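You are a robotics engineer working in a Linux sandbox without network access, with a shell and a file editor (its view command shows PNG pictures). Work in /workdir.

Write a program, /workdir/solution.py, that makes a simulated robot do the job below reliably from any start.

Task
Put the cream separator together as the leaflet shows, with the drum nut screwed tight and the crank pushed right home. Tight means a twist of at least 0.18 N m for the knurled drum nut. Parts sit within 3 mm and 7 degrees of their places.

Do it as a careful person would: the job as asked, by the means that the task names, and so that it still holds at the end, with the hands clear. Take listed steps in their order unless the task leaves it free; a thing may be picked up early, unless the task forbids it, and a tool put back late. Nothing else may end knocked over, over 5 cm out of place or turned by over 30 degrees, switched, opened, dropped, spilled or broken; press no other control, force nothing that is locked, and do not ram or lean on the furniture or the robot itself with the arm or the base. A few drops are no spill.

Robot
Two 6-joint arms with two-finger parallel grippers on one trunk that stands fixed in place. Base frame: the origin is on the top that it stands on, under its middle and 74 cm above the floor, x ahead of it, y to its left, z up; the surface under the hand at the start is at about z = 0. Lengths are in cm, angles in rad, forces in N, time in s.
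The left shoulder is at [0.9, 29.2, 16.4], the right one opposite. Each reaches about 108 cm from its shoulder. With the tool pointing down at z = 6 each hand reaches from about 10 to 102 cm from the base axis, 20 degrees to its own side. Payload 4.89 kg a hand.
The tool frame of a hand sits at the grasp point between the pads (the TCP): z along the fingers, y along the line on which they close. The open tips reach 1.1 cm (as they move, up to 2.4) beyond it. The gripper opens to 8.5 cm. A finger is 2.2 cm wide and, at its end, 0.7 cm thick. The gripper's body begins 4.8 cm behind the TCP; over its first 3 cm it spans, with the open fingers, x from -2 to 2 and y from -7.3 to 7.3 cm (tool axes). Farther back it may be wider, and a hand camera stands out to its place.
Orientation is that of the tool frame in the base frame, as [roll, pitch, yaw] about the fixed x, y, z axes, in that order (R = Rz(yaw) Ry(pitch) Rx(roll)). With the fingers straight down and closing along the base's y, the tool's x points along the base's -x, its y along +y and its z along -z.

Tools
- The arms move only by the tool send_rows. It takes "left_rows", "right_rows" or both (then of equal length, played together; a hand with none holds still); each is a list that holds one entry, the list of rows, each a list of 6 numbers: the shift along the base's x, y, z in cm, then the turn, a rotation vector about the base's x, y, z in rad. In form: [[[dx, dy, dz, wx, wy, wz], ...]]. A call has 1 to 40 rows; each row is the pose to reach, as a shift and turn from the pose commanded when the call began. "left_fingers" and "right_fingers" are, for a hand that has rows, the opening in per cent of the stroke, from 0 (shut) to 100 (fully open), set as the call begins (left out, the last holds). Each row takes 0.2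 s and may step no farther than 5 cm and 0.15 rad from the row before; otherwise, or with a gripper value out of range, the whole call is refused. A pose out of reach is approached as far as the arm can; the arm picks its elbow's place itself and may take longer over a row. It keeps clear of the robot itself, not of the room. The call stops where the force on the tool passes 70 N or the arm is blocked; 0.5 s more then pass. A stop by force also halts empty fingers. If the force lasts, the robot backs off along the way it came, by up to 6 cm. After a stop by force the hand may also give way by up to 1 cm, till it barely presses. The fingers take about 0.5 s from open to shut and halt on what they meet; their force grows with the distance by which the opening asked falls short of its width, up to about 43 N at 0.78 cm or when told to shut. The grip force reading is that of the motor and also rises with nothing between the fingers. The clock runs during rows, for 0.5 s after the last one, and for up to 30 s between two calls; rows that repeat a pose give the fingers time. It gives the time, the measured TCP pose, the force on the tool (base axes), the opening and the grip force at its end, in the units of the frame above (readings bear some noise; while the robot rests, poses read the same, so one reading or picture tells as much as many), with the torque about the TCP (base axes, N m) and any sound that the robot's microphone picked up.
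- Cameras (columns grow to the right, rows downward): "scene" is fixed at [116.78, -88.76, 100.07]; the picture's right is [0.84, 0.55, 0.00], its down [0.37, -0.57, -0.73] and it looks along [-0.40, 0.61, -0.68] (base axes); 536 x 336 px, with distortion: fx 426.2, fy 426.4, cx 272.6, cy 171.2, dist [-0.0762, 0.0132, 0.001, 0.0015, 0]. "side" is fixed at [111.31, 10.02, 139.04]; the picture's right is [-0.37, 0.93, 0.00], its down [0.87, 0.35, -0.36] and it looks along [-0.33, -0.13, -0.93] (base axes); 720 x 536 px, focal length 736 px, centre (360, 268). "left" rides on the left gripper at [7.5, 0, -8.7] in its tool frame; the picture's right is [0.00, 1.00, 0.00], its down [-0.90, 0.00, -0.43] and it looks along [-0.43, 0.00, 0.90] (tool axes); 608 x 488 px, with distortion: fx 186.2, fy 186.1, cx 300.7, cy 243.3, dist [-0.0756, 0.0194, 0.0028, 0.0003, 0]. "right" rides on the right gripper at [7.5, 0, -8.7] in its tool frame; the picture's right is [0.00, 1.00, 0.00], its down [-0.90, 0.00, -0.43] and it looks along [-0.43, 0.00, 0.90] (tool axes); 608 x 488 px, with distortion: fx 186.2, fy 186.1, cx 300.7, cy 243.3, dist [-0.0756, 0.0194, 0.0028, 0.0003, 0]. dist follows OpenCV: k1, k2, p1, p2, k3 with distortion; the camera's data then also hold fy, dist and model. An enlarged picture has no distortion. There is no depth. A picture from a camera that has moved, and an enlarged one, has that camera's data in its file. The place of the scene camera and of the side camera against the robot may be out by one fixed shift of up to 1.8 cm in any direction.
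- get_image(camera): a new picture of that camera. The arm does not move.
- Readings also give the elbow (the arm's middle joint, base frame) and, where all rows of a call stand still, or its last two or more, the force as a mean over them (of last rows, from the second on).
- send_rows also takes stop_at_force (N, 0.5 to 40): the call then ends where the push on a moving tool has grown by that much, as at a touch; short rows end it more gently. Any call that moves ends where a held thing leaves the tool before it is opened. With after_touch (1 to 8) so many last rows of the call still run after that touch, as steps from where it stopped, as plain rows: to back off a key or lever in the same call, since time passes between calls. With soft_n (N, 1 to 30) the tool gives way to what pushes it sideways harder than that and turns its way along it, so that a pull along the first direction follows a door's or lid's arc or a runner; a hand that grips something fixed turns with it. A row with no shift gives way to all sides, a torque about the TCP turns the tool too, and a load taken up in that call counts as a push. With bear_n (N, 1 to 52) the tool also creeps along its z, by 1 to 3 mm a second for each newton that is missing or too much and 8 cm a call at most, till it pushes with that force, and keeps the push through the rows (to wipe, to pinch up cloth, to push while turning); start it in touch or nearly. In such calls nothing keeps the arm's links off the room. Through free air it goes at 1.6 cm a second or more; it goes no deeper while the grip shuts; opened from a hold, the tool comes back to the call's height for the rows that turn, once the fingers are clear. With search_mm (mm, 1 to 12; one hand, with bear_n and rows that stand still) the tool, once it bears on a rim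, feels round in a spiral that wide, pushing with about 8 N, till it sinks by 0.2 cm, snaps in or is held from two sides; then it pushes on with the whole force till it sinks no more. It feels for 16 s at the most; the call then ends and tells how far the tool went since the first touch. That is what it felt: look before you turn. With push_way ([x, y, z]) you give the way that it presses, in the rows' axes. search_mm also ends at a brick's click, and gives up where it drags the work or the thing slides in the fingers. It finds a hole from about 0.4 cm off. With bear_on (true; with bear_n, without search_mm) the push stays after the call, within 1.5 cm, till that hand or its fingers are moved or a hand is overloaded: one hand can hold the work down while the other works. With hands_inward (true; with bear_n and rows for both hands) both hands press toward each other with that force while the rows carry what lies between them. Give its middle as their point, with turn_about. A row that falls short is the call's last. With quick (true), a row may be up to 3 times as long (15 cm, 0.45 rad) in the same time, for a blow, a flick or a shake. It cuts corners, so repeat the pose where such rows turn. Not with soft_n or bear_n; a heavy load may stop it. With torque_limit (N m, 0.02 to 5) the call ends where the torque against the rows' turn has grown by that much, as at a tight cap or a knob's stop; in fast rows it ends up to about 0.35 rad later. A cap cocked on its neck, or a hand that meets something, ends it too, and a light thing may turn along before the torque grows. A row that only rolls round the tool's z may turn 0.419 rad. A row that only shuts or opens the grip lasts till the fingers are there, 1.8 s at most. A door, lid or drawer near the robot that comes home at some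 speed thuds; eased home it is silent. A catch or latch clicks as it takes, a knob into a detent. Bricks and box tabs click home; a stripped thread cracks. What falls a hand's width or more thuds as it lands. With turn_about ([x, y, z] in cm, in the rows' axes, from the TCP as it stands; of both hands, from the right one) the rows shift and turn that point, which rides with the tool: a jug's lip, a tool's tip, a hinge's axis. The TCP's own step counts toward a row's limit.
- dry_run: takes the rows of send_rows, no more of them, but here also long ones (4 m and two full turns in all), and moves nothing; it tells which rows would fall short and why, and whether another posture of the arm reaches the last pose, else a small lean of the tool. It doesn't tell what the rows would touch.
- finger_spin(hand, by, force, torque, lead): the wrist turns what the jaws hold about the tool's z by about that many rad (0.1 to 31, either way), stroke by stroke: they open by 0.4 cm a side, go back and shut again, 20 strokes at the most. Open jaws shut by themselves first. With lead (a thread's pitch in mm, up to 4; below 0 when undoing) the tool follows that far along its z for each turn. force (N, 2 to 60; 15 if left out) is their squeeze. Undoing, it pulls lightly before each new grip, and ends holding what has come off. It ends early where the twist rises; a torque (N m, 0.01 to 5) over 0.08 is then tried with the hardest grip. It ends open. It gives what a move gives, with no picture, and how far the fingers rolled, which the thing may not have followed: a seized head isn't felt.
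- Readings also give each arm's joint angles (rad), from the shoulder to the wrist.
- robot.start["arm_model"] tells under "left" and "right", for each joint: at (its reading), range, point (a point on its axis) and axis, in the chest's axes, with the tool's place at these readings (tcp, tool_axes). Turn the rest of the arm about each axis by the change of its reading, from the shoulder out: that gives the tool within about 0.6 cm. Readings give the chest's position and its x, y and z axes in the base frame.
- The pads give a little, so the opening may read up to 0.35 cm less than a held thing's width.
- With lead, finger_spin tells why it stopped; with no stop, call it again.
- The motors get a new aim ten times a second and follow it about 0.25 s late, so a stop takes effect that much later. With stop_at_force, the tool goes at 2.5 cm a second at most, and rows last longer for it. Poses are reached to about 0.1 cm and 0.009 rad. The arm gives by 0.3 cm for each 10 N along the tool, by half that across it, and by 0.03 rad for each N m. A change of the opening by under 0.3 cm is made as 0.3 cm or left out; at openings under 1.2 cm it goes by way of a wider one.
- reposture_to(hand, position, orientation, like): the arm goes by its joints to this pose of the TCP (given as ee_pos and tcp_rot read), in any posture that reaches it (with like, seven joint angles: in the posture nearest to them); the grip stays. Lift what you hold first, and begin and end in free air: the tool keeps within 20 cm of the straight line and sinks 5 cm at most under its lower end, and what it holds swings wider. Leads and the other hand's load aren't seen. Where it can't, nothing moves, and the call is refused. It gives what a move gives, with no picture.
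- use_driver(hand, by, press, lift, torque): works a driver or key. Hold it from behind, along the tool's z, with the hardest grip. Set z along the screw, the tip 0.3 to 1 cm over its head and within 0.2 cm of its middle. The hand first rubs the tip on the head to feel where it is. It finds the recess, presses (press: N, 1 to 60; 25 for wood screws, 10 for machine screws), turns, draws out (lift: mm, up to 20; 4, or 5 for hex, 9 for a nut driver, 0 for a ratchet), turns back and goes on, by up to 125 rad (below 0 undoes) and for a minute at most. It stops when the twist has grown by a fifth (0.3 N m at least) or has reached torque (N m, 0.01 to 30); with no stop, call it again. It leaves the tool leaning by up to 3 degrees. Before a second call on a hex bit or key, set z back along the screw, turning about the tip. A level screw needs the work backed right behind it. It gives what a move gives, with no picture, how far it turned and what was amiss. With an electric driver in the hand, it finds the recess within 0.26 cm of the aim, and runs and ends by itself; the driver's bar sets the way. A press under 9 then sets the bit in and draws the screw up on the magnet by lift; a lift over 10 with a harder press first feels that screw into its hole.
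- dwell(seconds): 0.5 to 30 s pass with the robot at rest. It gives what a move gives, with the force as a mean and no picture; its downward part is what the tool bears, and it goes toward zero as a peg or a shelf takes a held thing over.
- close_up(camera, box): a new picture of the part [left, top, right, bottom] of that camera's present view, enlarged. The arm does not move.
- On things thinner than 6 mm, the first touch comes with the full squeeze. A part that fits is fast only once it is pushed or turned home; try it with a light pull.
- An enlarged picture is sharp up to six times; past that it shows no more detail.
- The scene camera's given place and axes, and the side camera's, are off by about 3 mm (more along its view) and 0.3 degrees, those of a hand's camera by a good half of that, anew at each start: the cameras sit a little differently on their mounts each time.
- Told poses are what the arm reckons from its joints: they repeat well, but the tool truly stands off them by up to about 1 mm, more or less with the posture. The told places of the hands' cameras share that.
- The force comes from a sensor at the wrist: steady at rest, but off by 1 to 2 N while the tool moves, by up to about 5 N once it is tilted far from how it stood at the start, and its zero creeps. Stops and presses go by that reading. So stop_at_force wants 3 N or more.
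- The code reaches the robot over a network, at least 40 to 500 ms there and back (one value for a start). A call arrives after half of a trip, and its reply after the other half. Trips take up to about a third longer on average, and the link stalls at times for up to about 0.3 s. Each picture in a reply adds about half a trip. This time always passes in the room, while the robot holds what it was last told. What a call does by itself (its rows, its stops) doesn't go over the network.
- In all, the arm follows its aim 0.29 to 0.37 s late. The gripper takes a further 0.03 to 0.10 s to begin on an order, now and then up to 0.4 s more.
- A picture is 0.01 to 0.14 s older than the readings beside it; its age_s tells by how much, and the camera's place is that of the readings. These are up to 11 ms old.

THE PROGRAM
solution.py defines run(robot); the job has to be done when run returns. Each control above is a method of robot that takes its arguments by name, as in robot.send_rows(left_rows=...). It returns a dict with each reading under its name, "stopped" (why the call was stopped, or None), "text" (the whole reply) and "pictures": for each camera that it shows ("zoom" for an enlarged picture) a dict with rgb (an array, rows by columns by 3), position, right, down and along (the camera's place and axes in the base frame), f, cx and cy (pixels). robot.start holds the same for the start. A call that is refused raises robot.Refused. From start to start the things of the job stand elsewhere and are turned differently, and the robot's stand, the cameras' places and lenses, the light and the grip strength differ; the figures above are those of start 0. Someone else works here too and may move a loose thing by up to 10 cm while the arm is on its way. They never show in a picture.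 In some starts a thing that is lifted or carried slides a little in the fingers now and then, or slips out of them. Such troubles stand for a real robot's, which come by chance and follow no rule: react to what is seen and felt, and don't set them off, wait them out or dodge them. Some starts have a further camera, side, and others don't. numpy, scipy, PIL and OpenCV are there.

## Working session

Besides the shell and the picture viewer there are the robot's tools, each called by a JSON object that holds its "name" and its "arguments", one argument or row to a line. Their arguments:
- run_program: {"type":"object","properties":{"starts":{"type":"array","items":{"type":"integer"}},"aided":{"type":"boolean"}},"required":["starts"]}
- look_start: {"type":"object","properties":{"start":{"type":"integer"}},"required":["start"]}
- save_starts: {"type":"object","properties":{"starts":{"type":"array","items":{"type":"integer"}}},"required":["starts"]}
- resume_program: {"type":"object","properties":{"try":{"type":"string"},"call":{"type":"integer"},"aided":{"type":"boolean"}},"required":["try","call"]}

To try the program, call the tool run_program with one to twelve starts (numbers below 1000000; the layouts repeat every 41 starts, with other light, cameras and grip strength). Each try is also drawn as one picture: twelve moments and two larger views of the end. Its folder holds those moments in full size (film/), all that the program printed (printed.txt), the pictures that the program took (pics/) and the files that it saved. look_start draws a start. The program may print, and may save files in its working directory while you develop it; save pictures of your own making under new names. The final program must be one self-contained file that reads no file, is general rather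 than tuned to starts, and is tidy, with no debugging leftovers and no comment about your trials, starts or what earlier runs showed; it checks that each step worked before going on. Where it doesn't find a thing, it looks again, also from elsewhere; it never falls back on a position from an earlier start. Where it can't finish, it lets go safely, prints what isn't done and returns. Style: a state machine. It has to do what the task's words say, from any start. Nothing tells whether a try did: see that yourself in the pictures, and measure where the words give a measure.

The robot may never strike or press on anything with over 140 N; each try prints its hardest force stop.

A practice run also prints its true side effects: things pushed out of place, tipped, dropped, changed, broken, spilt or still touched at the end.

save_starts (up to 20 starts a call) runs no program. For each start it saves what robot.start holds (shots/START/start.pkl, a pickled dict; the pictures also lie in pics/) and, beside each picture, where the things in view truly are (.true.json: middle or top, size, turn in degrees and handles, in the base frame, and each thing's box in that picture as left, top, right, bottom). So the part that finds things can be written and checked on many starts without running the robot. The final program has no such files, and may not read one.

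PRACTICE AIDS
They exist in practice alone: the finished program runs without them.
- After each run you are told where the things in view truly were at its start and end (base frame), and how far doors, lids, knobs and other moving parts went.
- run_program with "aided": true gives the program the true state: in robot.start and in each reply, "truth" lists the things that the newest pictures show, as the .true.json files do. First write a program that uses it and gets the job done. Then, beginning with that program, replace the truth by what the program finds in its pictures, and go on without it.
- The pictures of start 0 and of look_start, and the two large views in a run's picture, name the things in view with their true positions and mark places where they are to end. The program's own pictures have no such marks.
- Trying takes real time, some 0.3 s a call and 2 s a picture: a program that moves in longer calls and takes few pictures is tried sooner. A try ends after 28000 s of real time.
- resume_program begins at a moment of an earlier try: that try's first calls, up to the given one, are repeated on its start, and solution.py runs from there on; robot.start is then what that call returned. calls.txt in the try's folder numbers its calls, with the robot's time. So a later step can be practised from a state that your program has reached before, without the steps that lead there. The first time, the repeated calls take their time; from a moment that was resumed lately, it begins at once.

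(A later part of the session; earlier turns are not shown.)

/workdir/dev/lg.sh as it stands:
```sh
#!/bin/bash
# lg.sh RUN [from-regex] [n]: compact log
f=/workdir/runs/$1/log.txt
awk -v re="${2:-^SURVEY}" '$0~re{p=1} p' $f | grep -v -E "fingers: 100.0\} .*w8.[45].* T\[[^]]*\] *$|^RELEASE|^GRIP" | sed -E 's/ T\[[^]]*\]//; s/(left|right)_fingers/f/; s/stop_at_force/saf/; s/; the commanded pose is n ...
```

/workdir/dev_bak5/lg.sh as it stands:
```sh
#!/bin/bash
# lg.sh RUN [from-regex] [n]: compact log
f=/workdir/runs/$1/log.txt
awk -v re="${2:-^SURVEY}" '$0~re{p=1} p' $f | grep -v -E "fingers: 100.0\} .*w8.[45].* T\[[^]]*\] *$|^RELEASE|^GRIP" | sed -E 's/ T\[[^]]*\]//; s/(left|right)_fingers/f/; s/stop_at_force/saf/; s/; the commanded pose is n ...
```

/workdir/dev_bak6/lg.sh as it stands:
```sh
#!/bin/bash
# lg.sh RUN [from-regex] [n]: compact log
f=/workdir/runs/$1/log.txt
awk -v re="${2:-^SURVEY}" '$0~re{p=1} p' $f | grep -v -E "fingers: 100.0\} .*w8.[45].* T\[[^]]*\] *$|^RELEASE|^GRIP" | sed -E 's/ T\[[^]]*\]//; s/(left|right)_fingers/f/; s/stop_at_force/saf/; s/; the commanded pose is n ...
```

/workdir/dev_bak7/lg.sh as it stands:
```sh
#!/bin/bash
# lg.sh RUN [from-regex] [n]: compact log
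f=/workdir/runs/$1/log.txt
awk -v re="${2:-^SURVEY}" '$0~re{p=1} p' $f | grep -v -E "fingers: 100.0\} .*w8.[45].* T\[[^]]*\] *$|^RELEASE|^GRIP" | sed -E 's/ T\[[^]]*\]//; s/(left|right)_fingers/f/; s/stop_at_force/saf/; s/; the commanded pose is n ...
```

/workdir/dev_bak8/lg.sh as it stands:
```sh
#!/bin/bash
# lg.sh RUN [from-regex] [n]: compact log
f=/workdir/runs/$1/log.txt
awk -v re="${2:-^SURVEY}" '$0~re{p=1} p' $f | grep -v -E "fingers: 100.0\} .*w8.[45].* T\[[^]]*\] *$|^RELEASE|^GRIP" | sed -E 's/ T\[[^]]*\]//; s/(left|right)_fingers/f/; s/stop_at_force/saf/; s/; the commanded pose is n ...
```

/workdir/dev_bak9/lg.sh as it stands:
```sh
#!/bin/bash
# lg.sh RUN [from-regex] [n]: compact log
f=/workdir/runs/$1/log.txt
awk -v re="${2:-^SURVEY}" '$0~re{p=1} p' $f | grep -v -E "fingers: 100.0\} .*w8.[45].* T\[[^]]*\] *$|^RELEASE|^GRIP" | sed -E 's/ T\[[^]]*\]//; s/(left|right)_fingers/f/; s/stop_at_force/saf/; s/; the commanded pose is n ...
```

{"name": "run_program", "arguments": {
  "starts": [78,79,80,82,83,85,87,89,91,93],
  "aided": false
}}

```text
start 78: the program ran to its end; ended at 1562 s after 532 calls; force stops 0; side effects: none; picture: runs/046_start78/film.png
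truly, at the start (base frame, cm): separator stand middle [55.0, 9.2, 5.2], turned -96.0 degrees; drum bottom middle [34.0, -35.4, 4.9], turned 137.0 degrees; drum seal middle [44.4, -25.2, 1.9], turned 90.0 degrees; milk distributor middle [44.4, -16.8, 3.1], turned 90.0 degrees; cone disc middle [73.7, -33.4, 1.6], turned -101.0 degrees; cone disc middle [75.1, -23.9, 1.4], turned 4.0 degrees; cone disc middle [69.6, -16.8, 2.5], turned 90.0 degrees; cone disc middle [67.4, -0.6, 0.8], turned -127.0 degrees; cone disc middle [57.5, -37.5, 1.6], turned -108.0 degrees; cone disc middle [65.8, -24.3, 1.6], turned 34.0 degrees; cone disc middle [61.2, -16.8, 2.5], turned 90.0 degrees; brass cone middle [67.7, 12.3, 1.1], turned -168.0 degrees; drum hood middle [44.4, -8.4, 4.0], turned 90.0 degrees; milk float middle [55.0, -24.1, 1.8], turned -97.0 degrees; milk stopper middle [75.1, -17.9, 1.1], turned 127.0 degrees; separator crank middle [52.9, -8.5, 1.8], turned 90.0 degrees
truly, at the end (base frame, cm): separator stand middle [55.0, 9.2, 5.2], turned -96.0 degrees; drum bottom middle [55.2, 11.5, 10.7], turned 171.0 degrees; drum seal middle [55.2, 11.5, 7.8], turned 129.0 degrees; milk distributor middle [55.2, 11.5, 10.3], turned 103.0 degrees; cone disc middle [55.2, 11.5, 10.9], turned -67.0 degrees; cone disc middle [55.2, 11.5, 11.8], turned 39.0 degrees; cone disc middle [55.2, 11.5, 9.9], turned 103.0 degrees; cone disc middle [55.2, 11.5, 8.9], turned -113.0 degrees; cone disc middle [55.2, 11.5, 11.3], turned -73.0 degrees; cone disc middle [55.2, 11.5, 10.4], turned 74.0 degrees; cone disc middle [55.2, 11.5, 9.4], turned 102.0 degrees; brass cone middle [55.2, 11.5, 12.6], turned -179.0 degrees; drum hood middle [55.2, 11.5, 11.1], turned 104.0 degrees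; milk float middle [55.3, 11.5, 18.1], turned -82.0 degrees; milk stopper middle [55.2, 11.5, 23.5], turned 80.0 degrees; separator crank middle [53.9, -0.5, 4.9], turned -96.0 degrees
seal: the fingers missed it
cone disc: it isn't where it was
stopper: put down to be taken anew
crank: put down to be taken anew
crank: put down to be taken anew
The separator is put together.

start 79: the program ran to its end; ended at 3329 s after 994 calls; force stops 1, the hardest at 76 N; side effects: none; picture: runs/046_start79/film.png
truly, at the start (base frame, cm): separator stand middle [55.9, 5.7, 5.2], turned 91.0 degrees; drum bottom middle [33.4, -41.7, 4.9], turned -91.0 degrees; drum seal middle [44.4, -30.2, 1.9], turned 90.0 degrees; milk distributor middle [37.1, -28.1, 2.3], turned -89.0 degrees; cone disc middle [71.1, -44.5, 1.3], turned -63.0 degrees; cone disc middle [74.6, -31.6, 1.5], turned 105.0 degrees; cone disc middle [69.6, -21.8, 2.5], turned 90.0 degrees; cone disc middle [67.7, 12.5, 0.8], turned 118.0 degrees; cone disc middle [58.7, -44.1, 1.4], turned 20.0 degrees; cone disc middle [61.2, -30.2, 2.5], turned 90.0 degrees; cone disc middle [61.2, -21.8, 2.5], turned 90.0 degrees; brass cone middle [67.2, -6.0, 1.1], turned -87.0 degrees; drum hood middle [44.1, -12.6, 4.0], turned 6.0 degrees; milk float middle [52.8, -30.2, 1.8], turned 90.0 degrees; milk stopper middle [55.3, -35.7, 1.4], turned 150.0 degrees; separator crank middle [52.9, -13.5, 1.8], turned 90.0 degrees
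truly, at the end (base frame, cm): separator stand middle [56.2, 5.0, 5.2], turned 93.0 degrees; drum bottom middle [40.8, -4.0, 3.0], turned 103.0 degrees; drum seal middle [37.9, -4.5, 3.1], turned 98.0 degrees; milk distributor middle [40.4, -4.0, 2.9], turned 101.0 degrees; cone disc middle [42.1, -3.8, 2.8], turned 101.0 degrees; cone disc middle [41.1, -4.0, 2.9], turned -77.0 degrees; cone disc middle [40.1, -4.1, 2.9], turned -74.0 degrees; cone disc middle [39.6, -4.2, 2.9], turned -75.0 degrees; cone disc middle [41.6, -3.9, 2.9], turned 99.0 degrees; cone disc middle [40.6, -4.0, 2.9], turned -74.0 degrees; cone disc middle [39.1, -4.3, 2.9], turned -73.0 degrees; brass cone middle [42.9, -3.6, 2.9], turned -82.0 degrees; drum hood middle [41.2, -4.0, 3.0], turned 99.0 degrees; milk float middle [56.2, 2.8, 18.1], turned 113.0 degrees; milk stopper middle [56.1, 2.7, 23.5], turned 92.0 degrees; separator crank middle [55.7, 14.7, 4.9], turned 93.0 degrees
ut: put down to be taken anew
steel spout: it isn't in its place
steel spout: it doesn't go on
steel spout: it doesn't go on
steel spout: it doesn't go on
steel spout: put down to be taken anew
steel spout: it isn't in its place
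steel spout: it doesn't go on
steel spout: it doesn't go on
steel spout: it doesn't go on
steel spout: put down to be taken anew
steel spout: it isn't in its place
steel spout: put down to be taken anew
steel spout: it isn't where it was
steel spout: put down to be taken anew
steel spout: it doesn't go on
steel spout: it doesn't go on
crank: put down to be taken anew
crank: put down to be taken anew
stopper: it doesn't sit in its place
The separator is put together.

start 80: the program ran to its end; ended at 1613 s after 505 calls; force stops 0; side effects: none; picture: runs/046_start80/film.png
truly, at the start (base frame, cm): separator stand middle [50.1, 8.2, 5.2], turned 86.0 degrees; drum bottom middle [26.8, -21.0, 4.9], turned -44.0 degrees; drum seal middle [39.4, -25.2, 1.9], turned 90.0 degrees; milk distributor middle [43.4, -16.4, 3.1], turned -178.0 degrees; cone disc middle [64.6, -33.6, 2.5], turned 90.0 degrees; cone disc middle [64.6, -25.2, 2.5], turned 90.0 degrees; cone disc middle [64.6, -16.8, 2.5], turned 90.0 degrees; cone disc middle [61.1, -7.0, 1.6], turned 2.0 degrees; cone disc middle [51.5, -35.9, 1.6], turned 68.0 degrees; cone disc middle [56.2, -25.2, 2.5], turned 90.0 degrees; cone disc middle [56.2, -16.8, 2.5], turned 90.0 degrees; brass cone middle [61.9, 6.8, 1.1], turned 108.0 degrees; drum hood middle [39.4, -8.4, 4.0], turned 90.0 degrees; milk float middle [47.8, -25.2, 1.8], turned 90.0 degrees; milk stopper middle [47.8, -16.8, 4.6], turned 90.0 degrees; separator crank middle [47.9, -8.5, 1.8], turned 90.0 degrees
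truly, at the end (base frame, cm): separator stand middle [50.1, 8.2, 5.2], turned 86.0 degrees; drum bottom middle [49.9, 5.9, 10.7], turned -96.0 degrees; drum seal middle [50.0, 5.8, 7.8], turned 120.0 degrees; milk distributor middle [49.9, 5.9, 10.3], turned -160.0 degrees; cone disc middle [50.0, 5.9, 11.8], turned 127.0 degrees; cone disc middle [50.0, 5.9, 10.9], turned 128.0 degrees; cone disc middle [50.0, 5.9, 9.9], turned 108.0 degrees; cone disc middle [50.0, 5.9, 8.9], turned 19.0 degrees; cone disc middle [50.0, 5.9, 11.3], turned -2.0 degrees; cone disc middle [49.9, 5.9, 10.4], turned 130.0 degrees; cone disc middle [50.0, 5.9, 9.4], turned 108.0 degrees; brass cone middle [49.9, 5.9, 12.6], turned 101.0 degrees; drum hood middle [49.9, 5.9, 11.1], turned 85.0 degrees; milk float middle [50.0, 5.9, 18.1], turned 110.0 degrees; milk stopper middle [49.9, 5.9, 23.5], turned 86.0 degrees; separator crank middle [50.8, 17.9, 4.9], turned 86.0 degrees
cone disc: it has left the fingers
crank: put down to be taken anew
crank: put down to be taken anew
The separator is put together.

start 82: the program ran to its end; ended at 1317 s after 478 calls; force stops 0; side effects: none; picture: runs/046_start82/film.png
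truly, at the start (base frame, cm): separator stand middle [50.5, 7.9, 5.2], turned -86.0 degrees; drum bottom middle [29.4, -34.7, 4.9], turned 5.0 degrees; drum seal middle [39.4, -30.2, 1.9], turned 90.0 degrees; milk distributor middle [39.4, -21.8, 3.1], turned 90.0 degrees; cone disc middle [69.4, -41.7, 1.3], turned -25.0 degrees; cone disc middle [64.6, -30.2, 2.5], turned 90.0 degrees; cone disc middle [64.6, -21.8, 2.5], turned 90.0 degrees; cone disc middle [63.3, -3.6, 0.8], turned 178.0 degrees; cone disc middle [60.8, -42.4, 1.6], turned 70.0 degrees; cone disc middle [56.2, -30.2, 2.5], turned 90.0 degrees; cone disc middle [56.2, -21.8, 2.5], turned 90.0 degrees; brass cone middle [66.8, 5.6, 1.1], turned 143.0 degrees; drum hood middle [39.4, -13.4, 4.0], turned 90.0 degrees; milk float middle [47.5, -27.5, 1.8], turned -82.0 degrees; milk stopper middle [47.8, -21.8, 4.6], turned 90.0 degrees; separator crank middle [47.9, -13.5, 1.8], turned 90.0 degrees
truly, at the end (base frame, cm): separator stand middle [50.5, 7.9, 5.2], turned -86.0 degrees; drum bottom middle [50.4, 10.2, 10.7], turned 1.0 degrees; drum seal middle [50.4, 10.3, 7.8], turned 165.0 degrees; milk distributor middle [50.4, 10.2, 10.3], turned 115.0 degrees; cone disc middle [50.4, 10.3, 11.8], turned 23.0 degrees; cone disc middle [50.4, 10.2, 10.9], turned 137.0 degrees; cone disc middle [50.4, 10.2, 9.9], turned 116.0 degrees; cone disc middle [50.4, 10.2, 8.9], turned -158.0 degrees; cone disc middle [50.4, 10.2, 11.3], turned 117.0 degrees; cone disc middle [50.4, 10.2, 10.4], turned 137.0 degrees; cone disc middle [50.4, 10.2, 9.4], turned 116.0 degrees; brass cone middle [50.3, 10.3, 12.6], turned 145.0 degrees; drum hood middle [50.4, 10.2, 11.1], turned 119.0 degrees;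 milk float middle [50.4, 10.2, 18.1], turned -56.0 degrees; milk stopper middle [50.5, 10.2, 23.5], turned -83.0 degrees; separator crank middle [51.1, -1.8, 4.9], turned -86.0 degrees
crank: put down to be taken anew
crank: put down to be taken anew
The separator is put together.

start 83: the program ran to its end; ended at 2054 s after 629 calls; force stops 0; side effects: none; picture: runs/046_start83/film.png
truly, at the start (base frame, cm): separator stand middle [51.8, 15.2, 5.2], turned 11.0 degrees; drum bottom middle [34.4, -28.6, 5.7], turned 90.0 degrees; drum seal middle [34.4, -20.2, 1.9], turned 90.0 degrees; milk distributor middle [33.6, -13.4, 3.1], turned -90.0 degrees; cone disc middle [58.9, -34.3, 1.3], turned 152.0 degrees; cone disc middle [59.6, -20.2, 2.5], turned 90.0 degrees; cone disc middle [59.6, -11.8, 2.5], turned 90.0 degrees; cone disc middle [61.6, 2.7, 1.3], turned 76.0 degrees; cone disc middle [51.2, -28.6, 2.5], turned 90.0 degrees; cone disc middle [51.2, -20.2, 2.5], turned 90.0 degrees; cone disc middle [51.2, -11.8, 2.5], turned 90.0 degrees; brass cone middle [51.2, -3.4, 2.8], turned 90.0 degrees; drum hood middle [36.3, 13.7, 3.2], turned 82.0 degrees; milk float middle [42.8, -20.2, 1.8], turned 90.0 degrees; milk stopper middle [41.5, -14.5, 1.4], turned 63.0 degrees; separator crank middle [42.9, -3.5, 1.8], turned 90.0 degrees
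truly, at the end (base frame, cm): separator stand middle [51.8, 15.2, 5.2], turned 11.0 degrees; drum bottom middle [49.5, 14.8, 10.7], turned 98.0 degrees; drum seal middle [49.5, 14.8, 7.8], turned 78.0 degrees; milk distributor middle [49.5, 14.8, 10.3], turned -82.0 degrees; cone disc middle [49.5, 14.8, 11.8], turned -110.0 degrees; cone disc middle [49.5, 14.8, 10.9], turned 120.0 degrees; cone disc middle [49.5, 14.8, 9.4], turned 98.0 degrees; cone disc middle [49.5, 14.8, 9.9], turned 84.0 degrees; cone disc middle [49.5, 14.8, 11.3], turned 120.0 degrees; cone disc middle [49.5, 14.8, 10.4], turned 120.0 degrees; cone disc middle [49.5, 14.8, 8.9], turned 98.0 degrees; brass cone middle [49.6, 14.8, 12.6], turned 98.0 degrees; drum hood middle [49.6, 14.8, 11.1], turned 72.0 degrees; milk float middle [49.6, 14.8, 18.1], turned 123.0 degrees; milk stopper middle [49.5, 14.8, 23.5], turned -167.0 degrees; separator crank middle [61.3, 17.0, 4.9], turned 11.0 degrees
cone disc: it has left the fingers
float chamber: it isn't where it was
stopper: it has left the fingers
stopper: put down to be taken anew
stopper: there is no room to take it
crank: put down to be taken anew
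The separator is put together.

start 85: the program ran to its end; ended at 1577 s after 491 calls; force stops 0; side effects: none; picture: runs/046_start85/film.png
truly, at the start (base frame, cm): separator stand middle [52.4, 9.5, 5.2], turned 25.0 degrees; drum bottom middle [36.1, -38.6, 5.7], turned 91.0 degrees; drum seal middle [35.9, -30.3, 1.9], turned 91.0 degrees; milk distributor middle [27.0, -32.8, 2.3], turned 176.0 degrees; cone disc middle [63.0, -42.2, 1.6], turned -164.0 degrees; cone disc middle [61.1, -29.6, 2.5], turned 91.0 degrees; cone disc middle [60.9, -21.2, 2.5], turned 91.0 degrees; cone disc middle [60.7, -12.8, 2.5], turned 91.0 degrees; cone disc middle [52.9, -43.8, 1.3], turned 42.0 degrees; cone disc middle [52.7, -29.8, 2.5], turned 91.0 degrees; cone disc middle [52.5, -21.4, 2.5], turned 91.0 degrees; brass cone middle [52.3, -9.3, 1.9], turned 86.0 degrees; drum hood middle [35.4, 4.0, 3.2], turned -95.0 degrees; milk float middle [43.6, -32.1, 1.8], turned 179.0 degrees; milk stopper middle [44.1, -21.6, 4.6], turned 91.0 degrees; separator crank middle [44.0, -13.3, 1.8], turned 91.0 degrees
truly, at the end (base frame, cm): separator stand middle [52.4, 9.5, 5.2], turned 25.0 degrees; drum bottom middle [50.3, 8.5, 10.7], turned 113.0 degrees; drum seal middle [50.4, 8.5, 7.8], turned -19.0 degrees; milk distributor middle [50.4, 8.5, 10.3], turned -138.0 degrees; cone disc middle [50.4, 8.5, 8.9], turned -119.0 degrees; cone disc middle [50.3, 8.5, 11.3], turned 115.0 degrees; cone disc middle [50.4, 8.6, 10.4], turned 117.0 degrees; cone disc middle [50.4, 8.6, 9.4], turned 116.0 degrees; cone disc middle [50.3, 8.5, 11.8], turned 114.0 degrees; cone disc middle [50.4, 8.5, 10.9], turned 139.0 degrees; cone disc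 middle [50.4, 8.6, 9.9], turned 116.0 degrees; brass cone middle [50.3, 8.5, 12.6], turned 111.0 degrees; drum hood middle [50.3, 8.6, 11.1], turned -94.0 degrees; milk float middle [50.3, 8.5, 18.1], turned -131.0 degrees; milk stopper middle [50.3, 8.6, 23.5], turned -155.0 degrees; separator crank middle [61.2, 13.7, 4.9], turned 25.0 degrees
seal: put down to be taken anew
crank: put down to be taken anew
The separator is put together.

start 87: the program ran to its end; ended at 1597 s after 549 calls; force stops 0; side effects: none; picture: runs/046_start87/film.png
truly, at the start (base frame, cm): separator stand middle [49.6, 2.6, 5.2], turned 83.0 degrees; drum bottom middle [27.9, -33.1, 4.9], turned 157.0 degrees; drum seal middle [39.4, -30.2, 1.9], turned 90.0 degrees; milk distributor middle [41.2, -21.9, 3.1], turned 131.0 degrees; cone disc middle [69.4, -40.5, 1.5], turned 8.0 degrees; cone disc middle [64.6, -30.2, 2.5], turned 90.0 degrees; cone disc middle [64.6, -21.8, 2.5], turned 90.0 degrees; cone disc middle [62.9, 3.2, 0.8], turned 41.0 degrees; cone disc middle [56.2, -38.6, 2.5], turned 90.0 degrees; cone disc middle [56.2, -30.2, 2.5], turned 90.0 degrees; cone disc middle [56.2, -21.8, 2.5], turned 90.0 degrees; brass cone middle [56.2, -13.4, 2.8], turned 90.0 degrees; drum hood middle [39.4, -13.4, 4.0], turned 90.0 degrees; milk float middle [47.8, -30.2, 1.8], turned 90.0 degrees; milk stopper middle [68.3, -16.3, 1.3], turned -21.0 degrees; separator crank middle [47.9, -13.5, 1.8], turned 90.0 degrees
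truly, at the end (base frame, cm): separator stand middle [49.6, 2.6, 5.2], turned 83.0 degrees; drum bottom middle [49.3, 0.3, 10.7], turned 169.0 degrees; drum seal middle [49.4, 0.3, 7.8], turned 152.0 degrees; milk distributor middle [49.3, 0.4, 10.3], turned 141.0 degrees; cone disc middle [49.4, 0.4, 11.8], turned 42.0 degrees; cone disc middle [49.4, 0.4, 10.9], turned 124.0 degrees; cone disc middle [49.3, 0.3, 9.9], turned 100.0 degrees; cone disc middle [49.4, 0.4, 8.9], turned 52.0 degrees; cone disc middle [49.4, 0.4, 11.3], turned 124.0 degrees; cone disc middle [49.3, 0.4, 10.4], turned 123.0 degrees; cone disc middle [49.4, 0.3, 9.4], turned 101.0 degrees; brass cone middle [49.3, 0.4, 12.6], turned 100.0 degrees; drum hood middle [49.4, 0.3, 11.1], turned 101.0 degrees; milk float middle [49.4, 0.3, 18.1], turned 104.0 degrees; milk stopper middle [49.4, 0.4, 23.5], turned 81.0 degrees; separator crank middle [50.8, 12.3, 4.9], turned 83.0 degrees
seal: it isn't where it was
crank: put down to be taken anew
crank: put down to be taken anew
The separator is put together.

start 89: the program ran to its end; ended at 1835 s after 646 calls; force stops 0; side effects: none; picture: runs/046_start89/film.png
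truly, at the start (base frame, cm): separator stand middle [55.0, 11.2, 5.2], turned 94.0 degrees; drum bottom middle [44.4, -33.6, 5.7], turned 90.0 degrees; drum seal middle [44.4, -25.2, 1.9], turned 90.0 degrees; milk distributor middle [37.0, -18.0, 2.3], turned 167.0 degrees; cone disc middle [69.6, -33.6, 2.5], turned 90.0 degrees; cone disc middle [69.6, -25.2, 2.5], turned 90.0 degrees; cone disc middle [69.6, -16.8, 2.5], turned 90.0 degrees; cone disc middle [70.3, 5.7, 0.8], turned -140.0 degrees; cone disc middle [61.2, -33.6, 2.5], turned 90.0 degrees; cone disc middle [61.2, -25.2, 2.5], turned 90.0 degrees; cone disc middle [61.2, -16.8, 2.6], turned 76.0 degrees; brass cone middle [67.8, -4.7, 1.9], turned 65.0 degrees; drum hood middle [44.4, -8.4, 4.0], turned 90.0 degrees; milk float middle [52.8, -25.2, 1.8], turned 90.0 degrees; milk stopper middle [57.5, -14.0, 1.4], turned 116.0 degrees; separator crank middle [52.8, -8.4, 1.8], turned 92.0 degrees
truly, at the end (base frame, cm): separator stand middle [54.7, 11.2, 5.2], turned 97.0 degrees; drum bottom middle [55.0, 8.9, 10.7], turned 92.0 degrees; drum seal middle [55.0, 8.9, 7.8], turned -179.0 degrees; milk distributor middle [55.0, 8.9, 10.3], turned -169.0 degrees; cone disc middle [55.0, 8.9, 11.3], turned 115.0 degrees; cone disc middle [55.0, 8.9, 10.4], turned 114.0 degrees; cone disc middle [55.0, 8.9, 9.4], turned 114.0 degrees; cone disc middle [55.0, 8.9, 8.9], turned -138.0 degrees; cone disc middle [55.0, 8.9, 10.9], turned 138.0 degrees; cone disc middle [55.0, 8.9, 9.9], turned 114.0 degrees; cone disc middle [55.0, 8.9, 11.8], turned 79.0 degrees; brass cone middle [54.9, 8.9, 12.6], turned 67.0 degrees; drum hood middle [55.0, 8.9, 11.1], turned 91.0 degrees; milk float middle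 [54.9, 8.9, 18.1], turned 120.0 degrees; milk stopper middle [54.9, 8.9, 23.5], turned 97.0 degrees; separator crank middle [53.6, 20.9, 4.9], turned 97.0 degrees
crank: put down to be taken anew
crank: put down to be taken anew
crank: put down to be taken anew
crank: put down to be taken anew
crank: put down to be taken anew
crank: put down to be taken anew
crank: put down to be taken anew
crank: put down to be taken anew
crank: put down to be taken anew
crank: put down to be taken anew
crank: put down to be taken anew
crank: put down to be taken anew
crank: put down to be taken anew
crank: put down to be taken anew
crank: put down to be taken anew
The separator is put together.

start 91: the program ran to its end; ended at 1446 s after 505 calls; force stops 0; side effects: none; picture: runs/046_start91/film.png
truly, at the start (base frame, cm): separator stand middle [62.6, 0.8, 5.2], turned -26.0 degrees; drum bottom middle [44.4, -43.6, 5.7], turned 90.0 degrees; drum seal middle [44.4, -35.2, 1.9], turned 90.0 degrees; milk distributor middle [45.0, -28.4, 3.1], turned -91.0 degrees; cone disc middle [73.4, -45.7, 1.6], turned -41.0 degrees; cone disc middle [69.6, -35.2, 2.5], turned 90.0 degrees; cone disc middle [69.6, -26.8, 2.5], turned 90.0 degrees; cone disc middle [71.1, -14.5, 1.6], turned 166.0 degrees; cone disc middle [61.2, -43.6, 2.5], turned 90.0 degrees; cone disc middle [61.2, -35.2, 2.5], turned 90.0 degrees; cone disc middle [61.2, -26.8, 2.5], turned 90.0 degrees; brass cone middle [61.2, -18.4, 2.8], turned 90.0 degrees; drum hood middle [44.4, -18.4, 4.0], turned 90.0 degrees; milk float middle [53.4, -39.3, 1.8], turned 43.0 degrees; milk stopper middle [55.1, -29.7, 1.4], turned -3.0 degrees; separator crank middle [52.9, -18.5, 1.8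], turned 90.0 degrees
truly, at the end (base frame, cm): separator stand middle [62.6, 0.8, 5.2], turned -26.0 degrees; drum bottom middle [60.6, 1.8, 10.7], turned 62.0 degrees; drum seal middle [60.6, 1.8, 7.8], turned 45.0 degrees; milk distributor middle [60.6, 1.8, 10.3], turned -75.0 degrees; cone disc middle [60.6, 1.8, 11.8], turned -4.0 degrees; cone disc middle [60.6, 1.8, 10.9], turned 129.0 degrees; cone disc middle [60.6, 1.8, 9.9], turned 107.0 degrees; cone disc middle [60.6, 1.8, 8.9], turned -177.0 degrees; cone disc middle [60.6, 1.8, 11.3], turned 130.0 degrees; cone disc middle [60.6, 1.8, 10.4], turned 130.0 degrees; cone disc middle [60.6, 1.8, 9.4], turned 108.0 degrees; brass cone middle [60.6, 1.8, 12.6], turned 108.0 degrees; drum hood middle [60.5, 1.8, 11.1], turned 105.0 degrees; milk float middle [60.6, 1.8, 18.1], turned 85.0 degrees; milk stopper middle [60.5, 1.8, 23.5], turned 156.0 degrees; separator crank middle [71.3, -3.6, 4.9], turned -26.0 degrees
seal: the fingers missed it
cream spout: the fingers missed it
cream spout: it isn't where it was
crank: put down to be taken anew
The separator is put together.

start 93: the program ran to its end; ended at 1563 s after 519 calls; force stops 0; side effects: none; picture: runs/046_start93/film.png
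truly, at the start (base frame, cm): separator stand middle [49.0, 17.6, 5.2], turned -64.0 degrees; drum bottom middle [28.1, -24.6, 4.9], turned 22.0 degrees; drum seal middle [39.4, -20.2, 1.9], turned 90.0 degrees; milk distributor middle [39.4, -11.8, 3.1], turned 90.0 degrees; cone disc middle [66.4, -33.4, 1.5], turned -20.0 degrees; cone disc middle [69.6, -19.3, 1.5], turned 31.0 degrees; cone disc middle [64.6, -11.8, 2.5], turned 90.0 degrees; cone disc middle [64.6, -3.4, 2.5], turned 90.0 degrees; cone disc middle [56.4, -32.6, 1.6], turned -28.0 degrees; cone disc middle [56.2, -20.2, 2.5], turned 90.0 degrees; cone disc middle [56.2, -11.8, 2.5], turned 90.0 degrees; brass cone middle [66.5, 19.2, 1.1], turned -147.0 degrees; drum hood middle [38.5, 0.0, 4.0], turned 47.0 degrees; milk float middle [46.8, -31.9, 1.8], turned 180.0 degrees; milk stopper middle [47.8, -11.8, 4.6], turned 90.0 degrees; separator crank middle [47.9, -3.5, 1.8], turned 90.0 degrees
truly, at the end (base frame, cm): separator stand middle [49.0, 17.6, 5.2], turned -64.0 degrees; drum bottom middle [48.0, 19.6, 10.7], turned 25.0 degrees; drum seal middle [48.1, 19.5, 7.8], turned -35.0 degrees; milk distributor middle [48.0, 19.6, 10.3], turned 115.0 degrees; cone disc middle [48.0, 19.6, 11.8], turned 26.0 degrees; cone disc middle [47.9, 19.6, 11.3], turned 77.0 degrees; cone disc middle [47.9, 19.5, 10.4], turned 116.0 degrees; cone disc middle [48.0, 19.6, 8.9], turned 120.0 degrees; cone disc middle [47.9, 19.6, 10.9], turned 18.0 degrees; cone disc middle [48.0, 19.6, 9.9], turned 121.0 degrees; cone disc middle [48.0, 19.6, 9.4], turned 119.0 degrees; brass cone middle [48.0, 19.6, 12.6], turned -133.0 degrees; drum hood middle [48.1, 19.6, 11.1], turned 70.0 degrees;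 milk float middle [48.0, 19.5, 18.1], turned -142.0 degrees; milk stopper middle [47.9, 19.5, 23.5], turned 116.0 degrees; separator crank middle [53.2, 8.8, 4.9], turned -64.0 degrees
cone disc: it has left the fingers
brass cone: it has left the fingers
crank: put down to be taken anew
crank: put down to be taken anew
The separator is put together.
```

```bash
cd /workdir/dev; W=220 ./lg.sh 046_start79 "^CHOOSE .*nut" 75 | grep -v "      fit" | head -120
```

```text
CHOOSE drum nut right t=755 c316
 plan right cost 0.31 lean 4 [54.16,-41.11,3.51] j [-0.2,0.3,2.2,2.5,1.6,-2.5] cpu 0.2
APPROACH drum nut right t=755 c316
 c317  {f: 45.88} -> [54.01,-40.91,7.66] w3.87 F[0.6,0.3,0.0]  
 fit drum nut s0.57 n121 d[-0.07,0.2,-0.02] -> [54.21,-41.06,0.88] y0 t0.3  #134
 fit drum nut s0.54 n122 d[0.0,0.01,0.01] -> [54.19,-41.03,0.81] y0 t0.0  #135
 plan right cost 0.31 lean 0 [54.19,-41.03,3.42] j [-0.3,0.3,2.2,2.4,1.6,-1.6] cpu 1.0
 c319  {f: 45.88} -> [54.13,-41.04,5.19] w3.87 F[0.7,0.2,0.4]  
 c320  {saf: 4.0} -> [54.23,-40.98,3.45] w3.87 F[0.6,-0.2,0.1]  
 c321  {f: 0.0} -> [54.23,-40.98,3.46] w2.88 F[0.6,0.4,0.6]  
CARRY drum nut right t=774 c322
 plan right cost 0.18 lean 0 [56.02,3.59,17.85] j [0.5,0.5,1.4,1.9,1.6,-1.6] cpu 1.0
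AIM drum nut right t=783 c324
 fit machine s0.45 n670 d[-0.04,0.1,0.01] -> [55.99,3.63,-0.05] y91 t0.0  #136
 onlook 1 [0.17,0.41,-0.44] s0.50 n523 cpu0.2
 fit drum nut s0.63 n204 d[0.11,0.03,0.07] -> [56.14,3.61,16.84] y46 t0.5  #137
INSERT drum nut right t=783 c327
 c328  {saf: 4.0} -> [55.87,3.65,17.84] w2.88 F[0.3,-0.6,0.3] load [55.99,3.6,15.26] y46 t0.3 
TIGHTEN drum nut right t=788 c328
 c329  {bear_n: 5.0,torque_limit: 0.15} -> [55.96,3.6,17.83] w2.88 F[1.2,-3.1,4.6] load [55.81,3.59,15.25] y-114 t0.4 
 c330  {bear_n: 5.0,torque_limit: 0.15} -> [55.93,3.62,17.81] w2.88 F[0.9,-2.3,4.0] load [55.87,3.74,15.23] y-171 t0.3 
 c331 finger_spin {by: 14.0,force: 25.0,torque: 0.3,lead: 1.5} -> [55.94,3.41,17.46] w4.40 F[1.5,0.1,-0.3] load [55.87,3.36,14.88] y-73 t1.1 fingers rolled: 13.998 | strokes: 6
 c333  {f: 0.0} -> [55.94,3.43,17.48] w2.88 F[1.7,0.4,-0.1] load [55.87,3.38,14.9] y-73 t1.2 
 c334  {torque_limit: 0.22} -> [55.93,3.43,17.46] w2.88 F[1.1,0.2,-0.1] load [55.84,3.45,14.88] y-119 t1.1 
 c335 finger_spin {by: 14.0,force: 25.0,torque: 0.3,lead: 1.5} -> [55.86,3.35,17.27] w4.40 F[0.8,-0.4,-0.0] load [55.93,3.3,14.69] y-21 t2.4 fingers rolled: 13.998 | strokes: 6
 c337  {f: 0.0} -> [55.86,3.35,17.28] w2.88 F[0.9,-0.4,0.7] load [55.93,3.3,14.7] y-21 t2.4 
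 c338  {torque_limit: 0.22} -> [55.85,3.36,17.28] w2.88 F[0.0,1.5,-0.7] load [55.86,3.29,14.7] y-66 t2.4 
 c339 finger_spin {by: 14.0,force: 25.0,torque: 0.3,lead: 1.5} -> [55.78,3.48,17.23] w4.35 F[1.4,-0.9,-0.1] load [55.73,3.47,14.65] y-120 t2.1 fingers rolled: 4.677 | strokes: 4 | stopped: the twist at the wrist rose to 
 c340  {f: 45.88} -> [55.78,3.48,17.22] w3.97 F[1.4,-0.9,-0.1] load [55.73,3.47,14.64] y-120 t2.1 
CHECK drum nut right t=974 c341
 fit machine s0.50 n326 d[-0.06,-0.08,0.05] -> [55.93,3.54,0.0] y91 t0.0  #138
 onlook 1 [0.28,0.35,-0.4] s0.55 n528 cpu0.2
 fit drum nut s0.62 n218 d[0.0,-0.02,0.06] -> [55.93,3.52,14.41] y91 t0.2  #139
 fit drum nut s0.62 n220 d[0.0,-0.02,-0.44] -> [55.93,3.52,14.41] y91 t0.2  #140
 fit drum nut s0.62 n220 d[-0.0,-0.02,-0.94] -> [55.93,3.53,14.41] y91 t0.2  #141
 fit machine s0.56 n1011 d[0.0,0.0,0.0] -> [55.93,3.54,0.0] y91 t0.0  #142
 fit machine s0.62 n874 d[0.0,0.0,0.0] -> [55.93,3.54,0.0] y91 t0.0  #143
CHOOSE steel spout right t=974 c343
 plan left cost 1.16 lean 1 [68.72,39.93,7.19] j [-0.2,0.5,1.7,2.2,1.6,2.4] cpu 1.4
APPROACH steel spout left t=981 c344
 fit steel spout s0.54 n498 d[0.13,-0.11,0.12] -> [68.85,39.89,1.02] y97 t0.1  #144
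 fit steel spout s0.25 n469 d[0.05,-0.04,0.02] -> [68.83,39.9,0.82] y97 t0.0  #145
 fit steel spout s0.44 n981 d[-0.06,0.03,-0.06] -> [68.79,39.92,0.96] y98 t0.5  #146
 fit steel spout s0.44 n977 d[-0.06,0.03,-0.07] -> [68.79,39.92,0.96] y98 t0.6  #147
 plan left cost 0.57 lean 1 [68.84,39.89,7.25] j [-0.2,0.5,1.7,2.2,1.6,-2.4] cpu 11.9
 c351  {saf: 4.0} -> [68.89,39.95,7.23] w8.51 F[0.6,-1.0,0.2]  
 c352  {f: 0.0} -> [68.88,39.95,7.26] w8.00 F[0.4,-0.9,0.2]  
CARRY steel spout left t=1018 c353
 plan left cost 0.62 lean 0 [55.87,3.33,12.2] j [0.4,0.4,1.7,2.1,1.6,1.5] cpu 1.5
AIM steel spout left t=1032 c356
 fit machine s0.43 n501 d[0.03,-0.0,-0.06] -> [55.93,3.39,-0.05] y91 t0.0  #148
 onlook 1 [0.28,0.51,-0.33] s0.56 n490 cpu0.2
 fit steel spout s0.41 n797 d[-0.06,-0.09,-0.16] -> [55.8,3.3,16.77] y-74 t1.3  #149
 fit steel spout s0.41 n797 d[-0.06,-0.08,0.44] -> [55.81,3.31,16.77] y-74 t1.3  #150
 fit steel spout s0.41 n789 d[0.47,0.86,-0.25] -> [55.8,3.3,16.77] y-73 t1.3  #151
 fit steel spout s0.42 n789 d[-0.68,-1.1,-0.16] -> [55.71,3.24,16.89] y-73 t1.0  #152
 fit steel spout s0.41 n795 d[-0.06,-0.08,1.03] -> [55.81,3.31,16.76] y-74 t1.3  #153
 fit steel spout s0.14 n801 d[0.59,0.62,-0.05] -> [55.29,1.93,16.73] y-76 t13.9  #154
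 fit steel spout s0.13 n797 d[-0.43,-0.65,-0.03] -> [56.59,4.81,16.82] y-71 t16.3  #155
INSERT steel spout left t=1032 c359
 c360  {saf: 4.0} -> [55.88,3.52,13.48] w8.00 F[-0.3,-1.0,0.5] load [55.93,3.4,7.02] y-74 t0.2 
 c361  {bear_n: 8.0,search_mm: 3.0} -> [55.8,3.75,13.52] w8.00 F[0.5,0.7,7.8] load [55.97,3.63,7.07] y-71 t1.2 the left tool went since the first touch: [-0.1,0.17,0.06] | stopped in row 5 (left hand): it sank and bears 
 c362  {saf: 6.0} -> [55.91,3.73,13.47] w8.00 F[3.1,0.8,0.8] load [55.99,3.6,7.01] y-74 t0.5 
steel spout: it doesn't go on
AIM steel spout left t=1054 c363
 fit machine s0.47 n522 d[0.01,0.03,-0.02] -> [55.94,3.42,-0.07] y91 t0.0  #156
 onlook 1 [0.26,0.49,-0.35] s0.56 n507 cpu0.2
 fit steel spout s0.42 n798 d[0.47,0.73,0.08] -> [56.27,4.32,16.47] y-73 t8.8  #157
 fit steel spout s0.42 n793 d[0.47,0.74,0.68] -> [56.27,4.33,16.46] y-76 t8.8  #158
 fit steel spout s0.12 n808 d[-0.08,0.21,-0.09] -> [55.16,2.83,16.42] y-75 t9.1  #159
 fit steel spout s0.40 n793 d[-0.09,-0.26,0.01] -> [56.27,4.31,16.49] y-73 t9.1  #160
 fit steel spout s0.40 n799 d[0.32,0.69,1.23] -> [56.12,4.28,16.41] y-75 t8.0  #161
 fit steel spout s0.10 n770 d[-0.19,-0.2,0.16] -> [54.4,1.28,16.47] y-71 t21.4  #162
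 fit steel spout s0.41 n798 d[-0.85,-1.44,0.36] -> [56.16,4.28,16.61] y-70 t9.0  #163
CARRY steel spout left t=1054 c366
```

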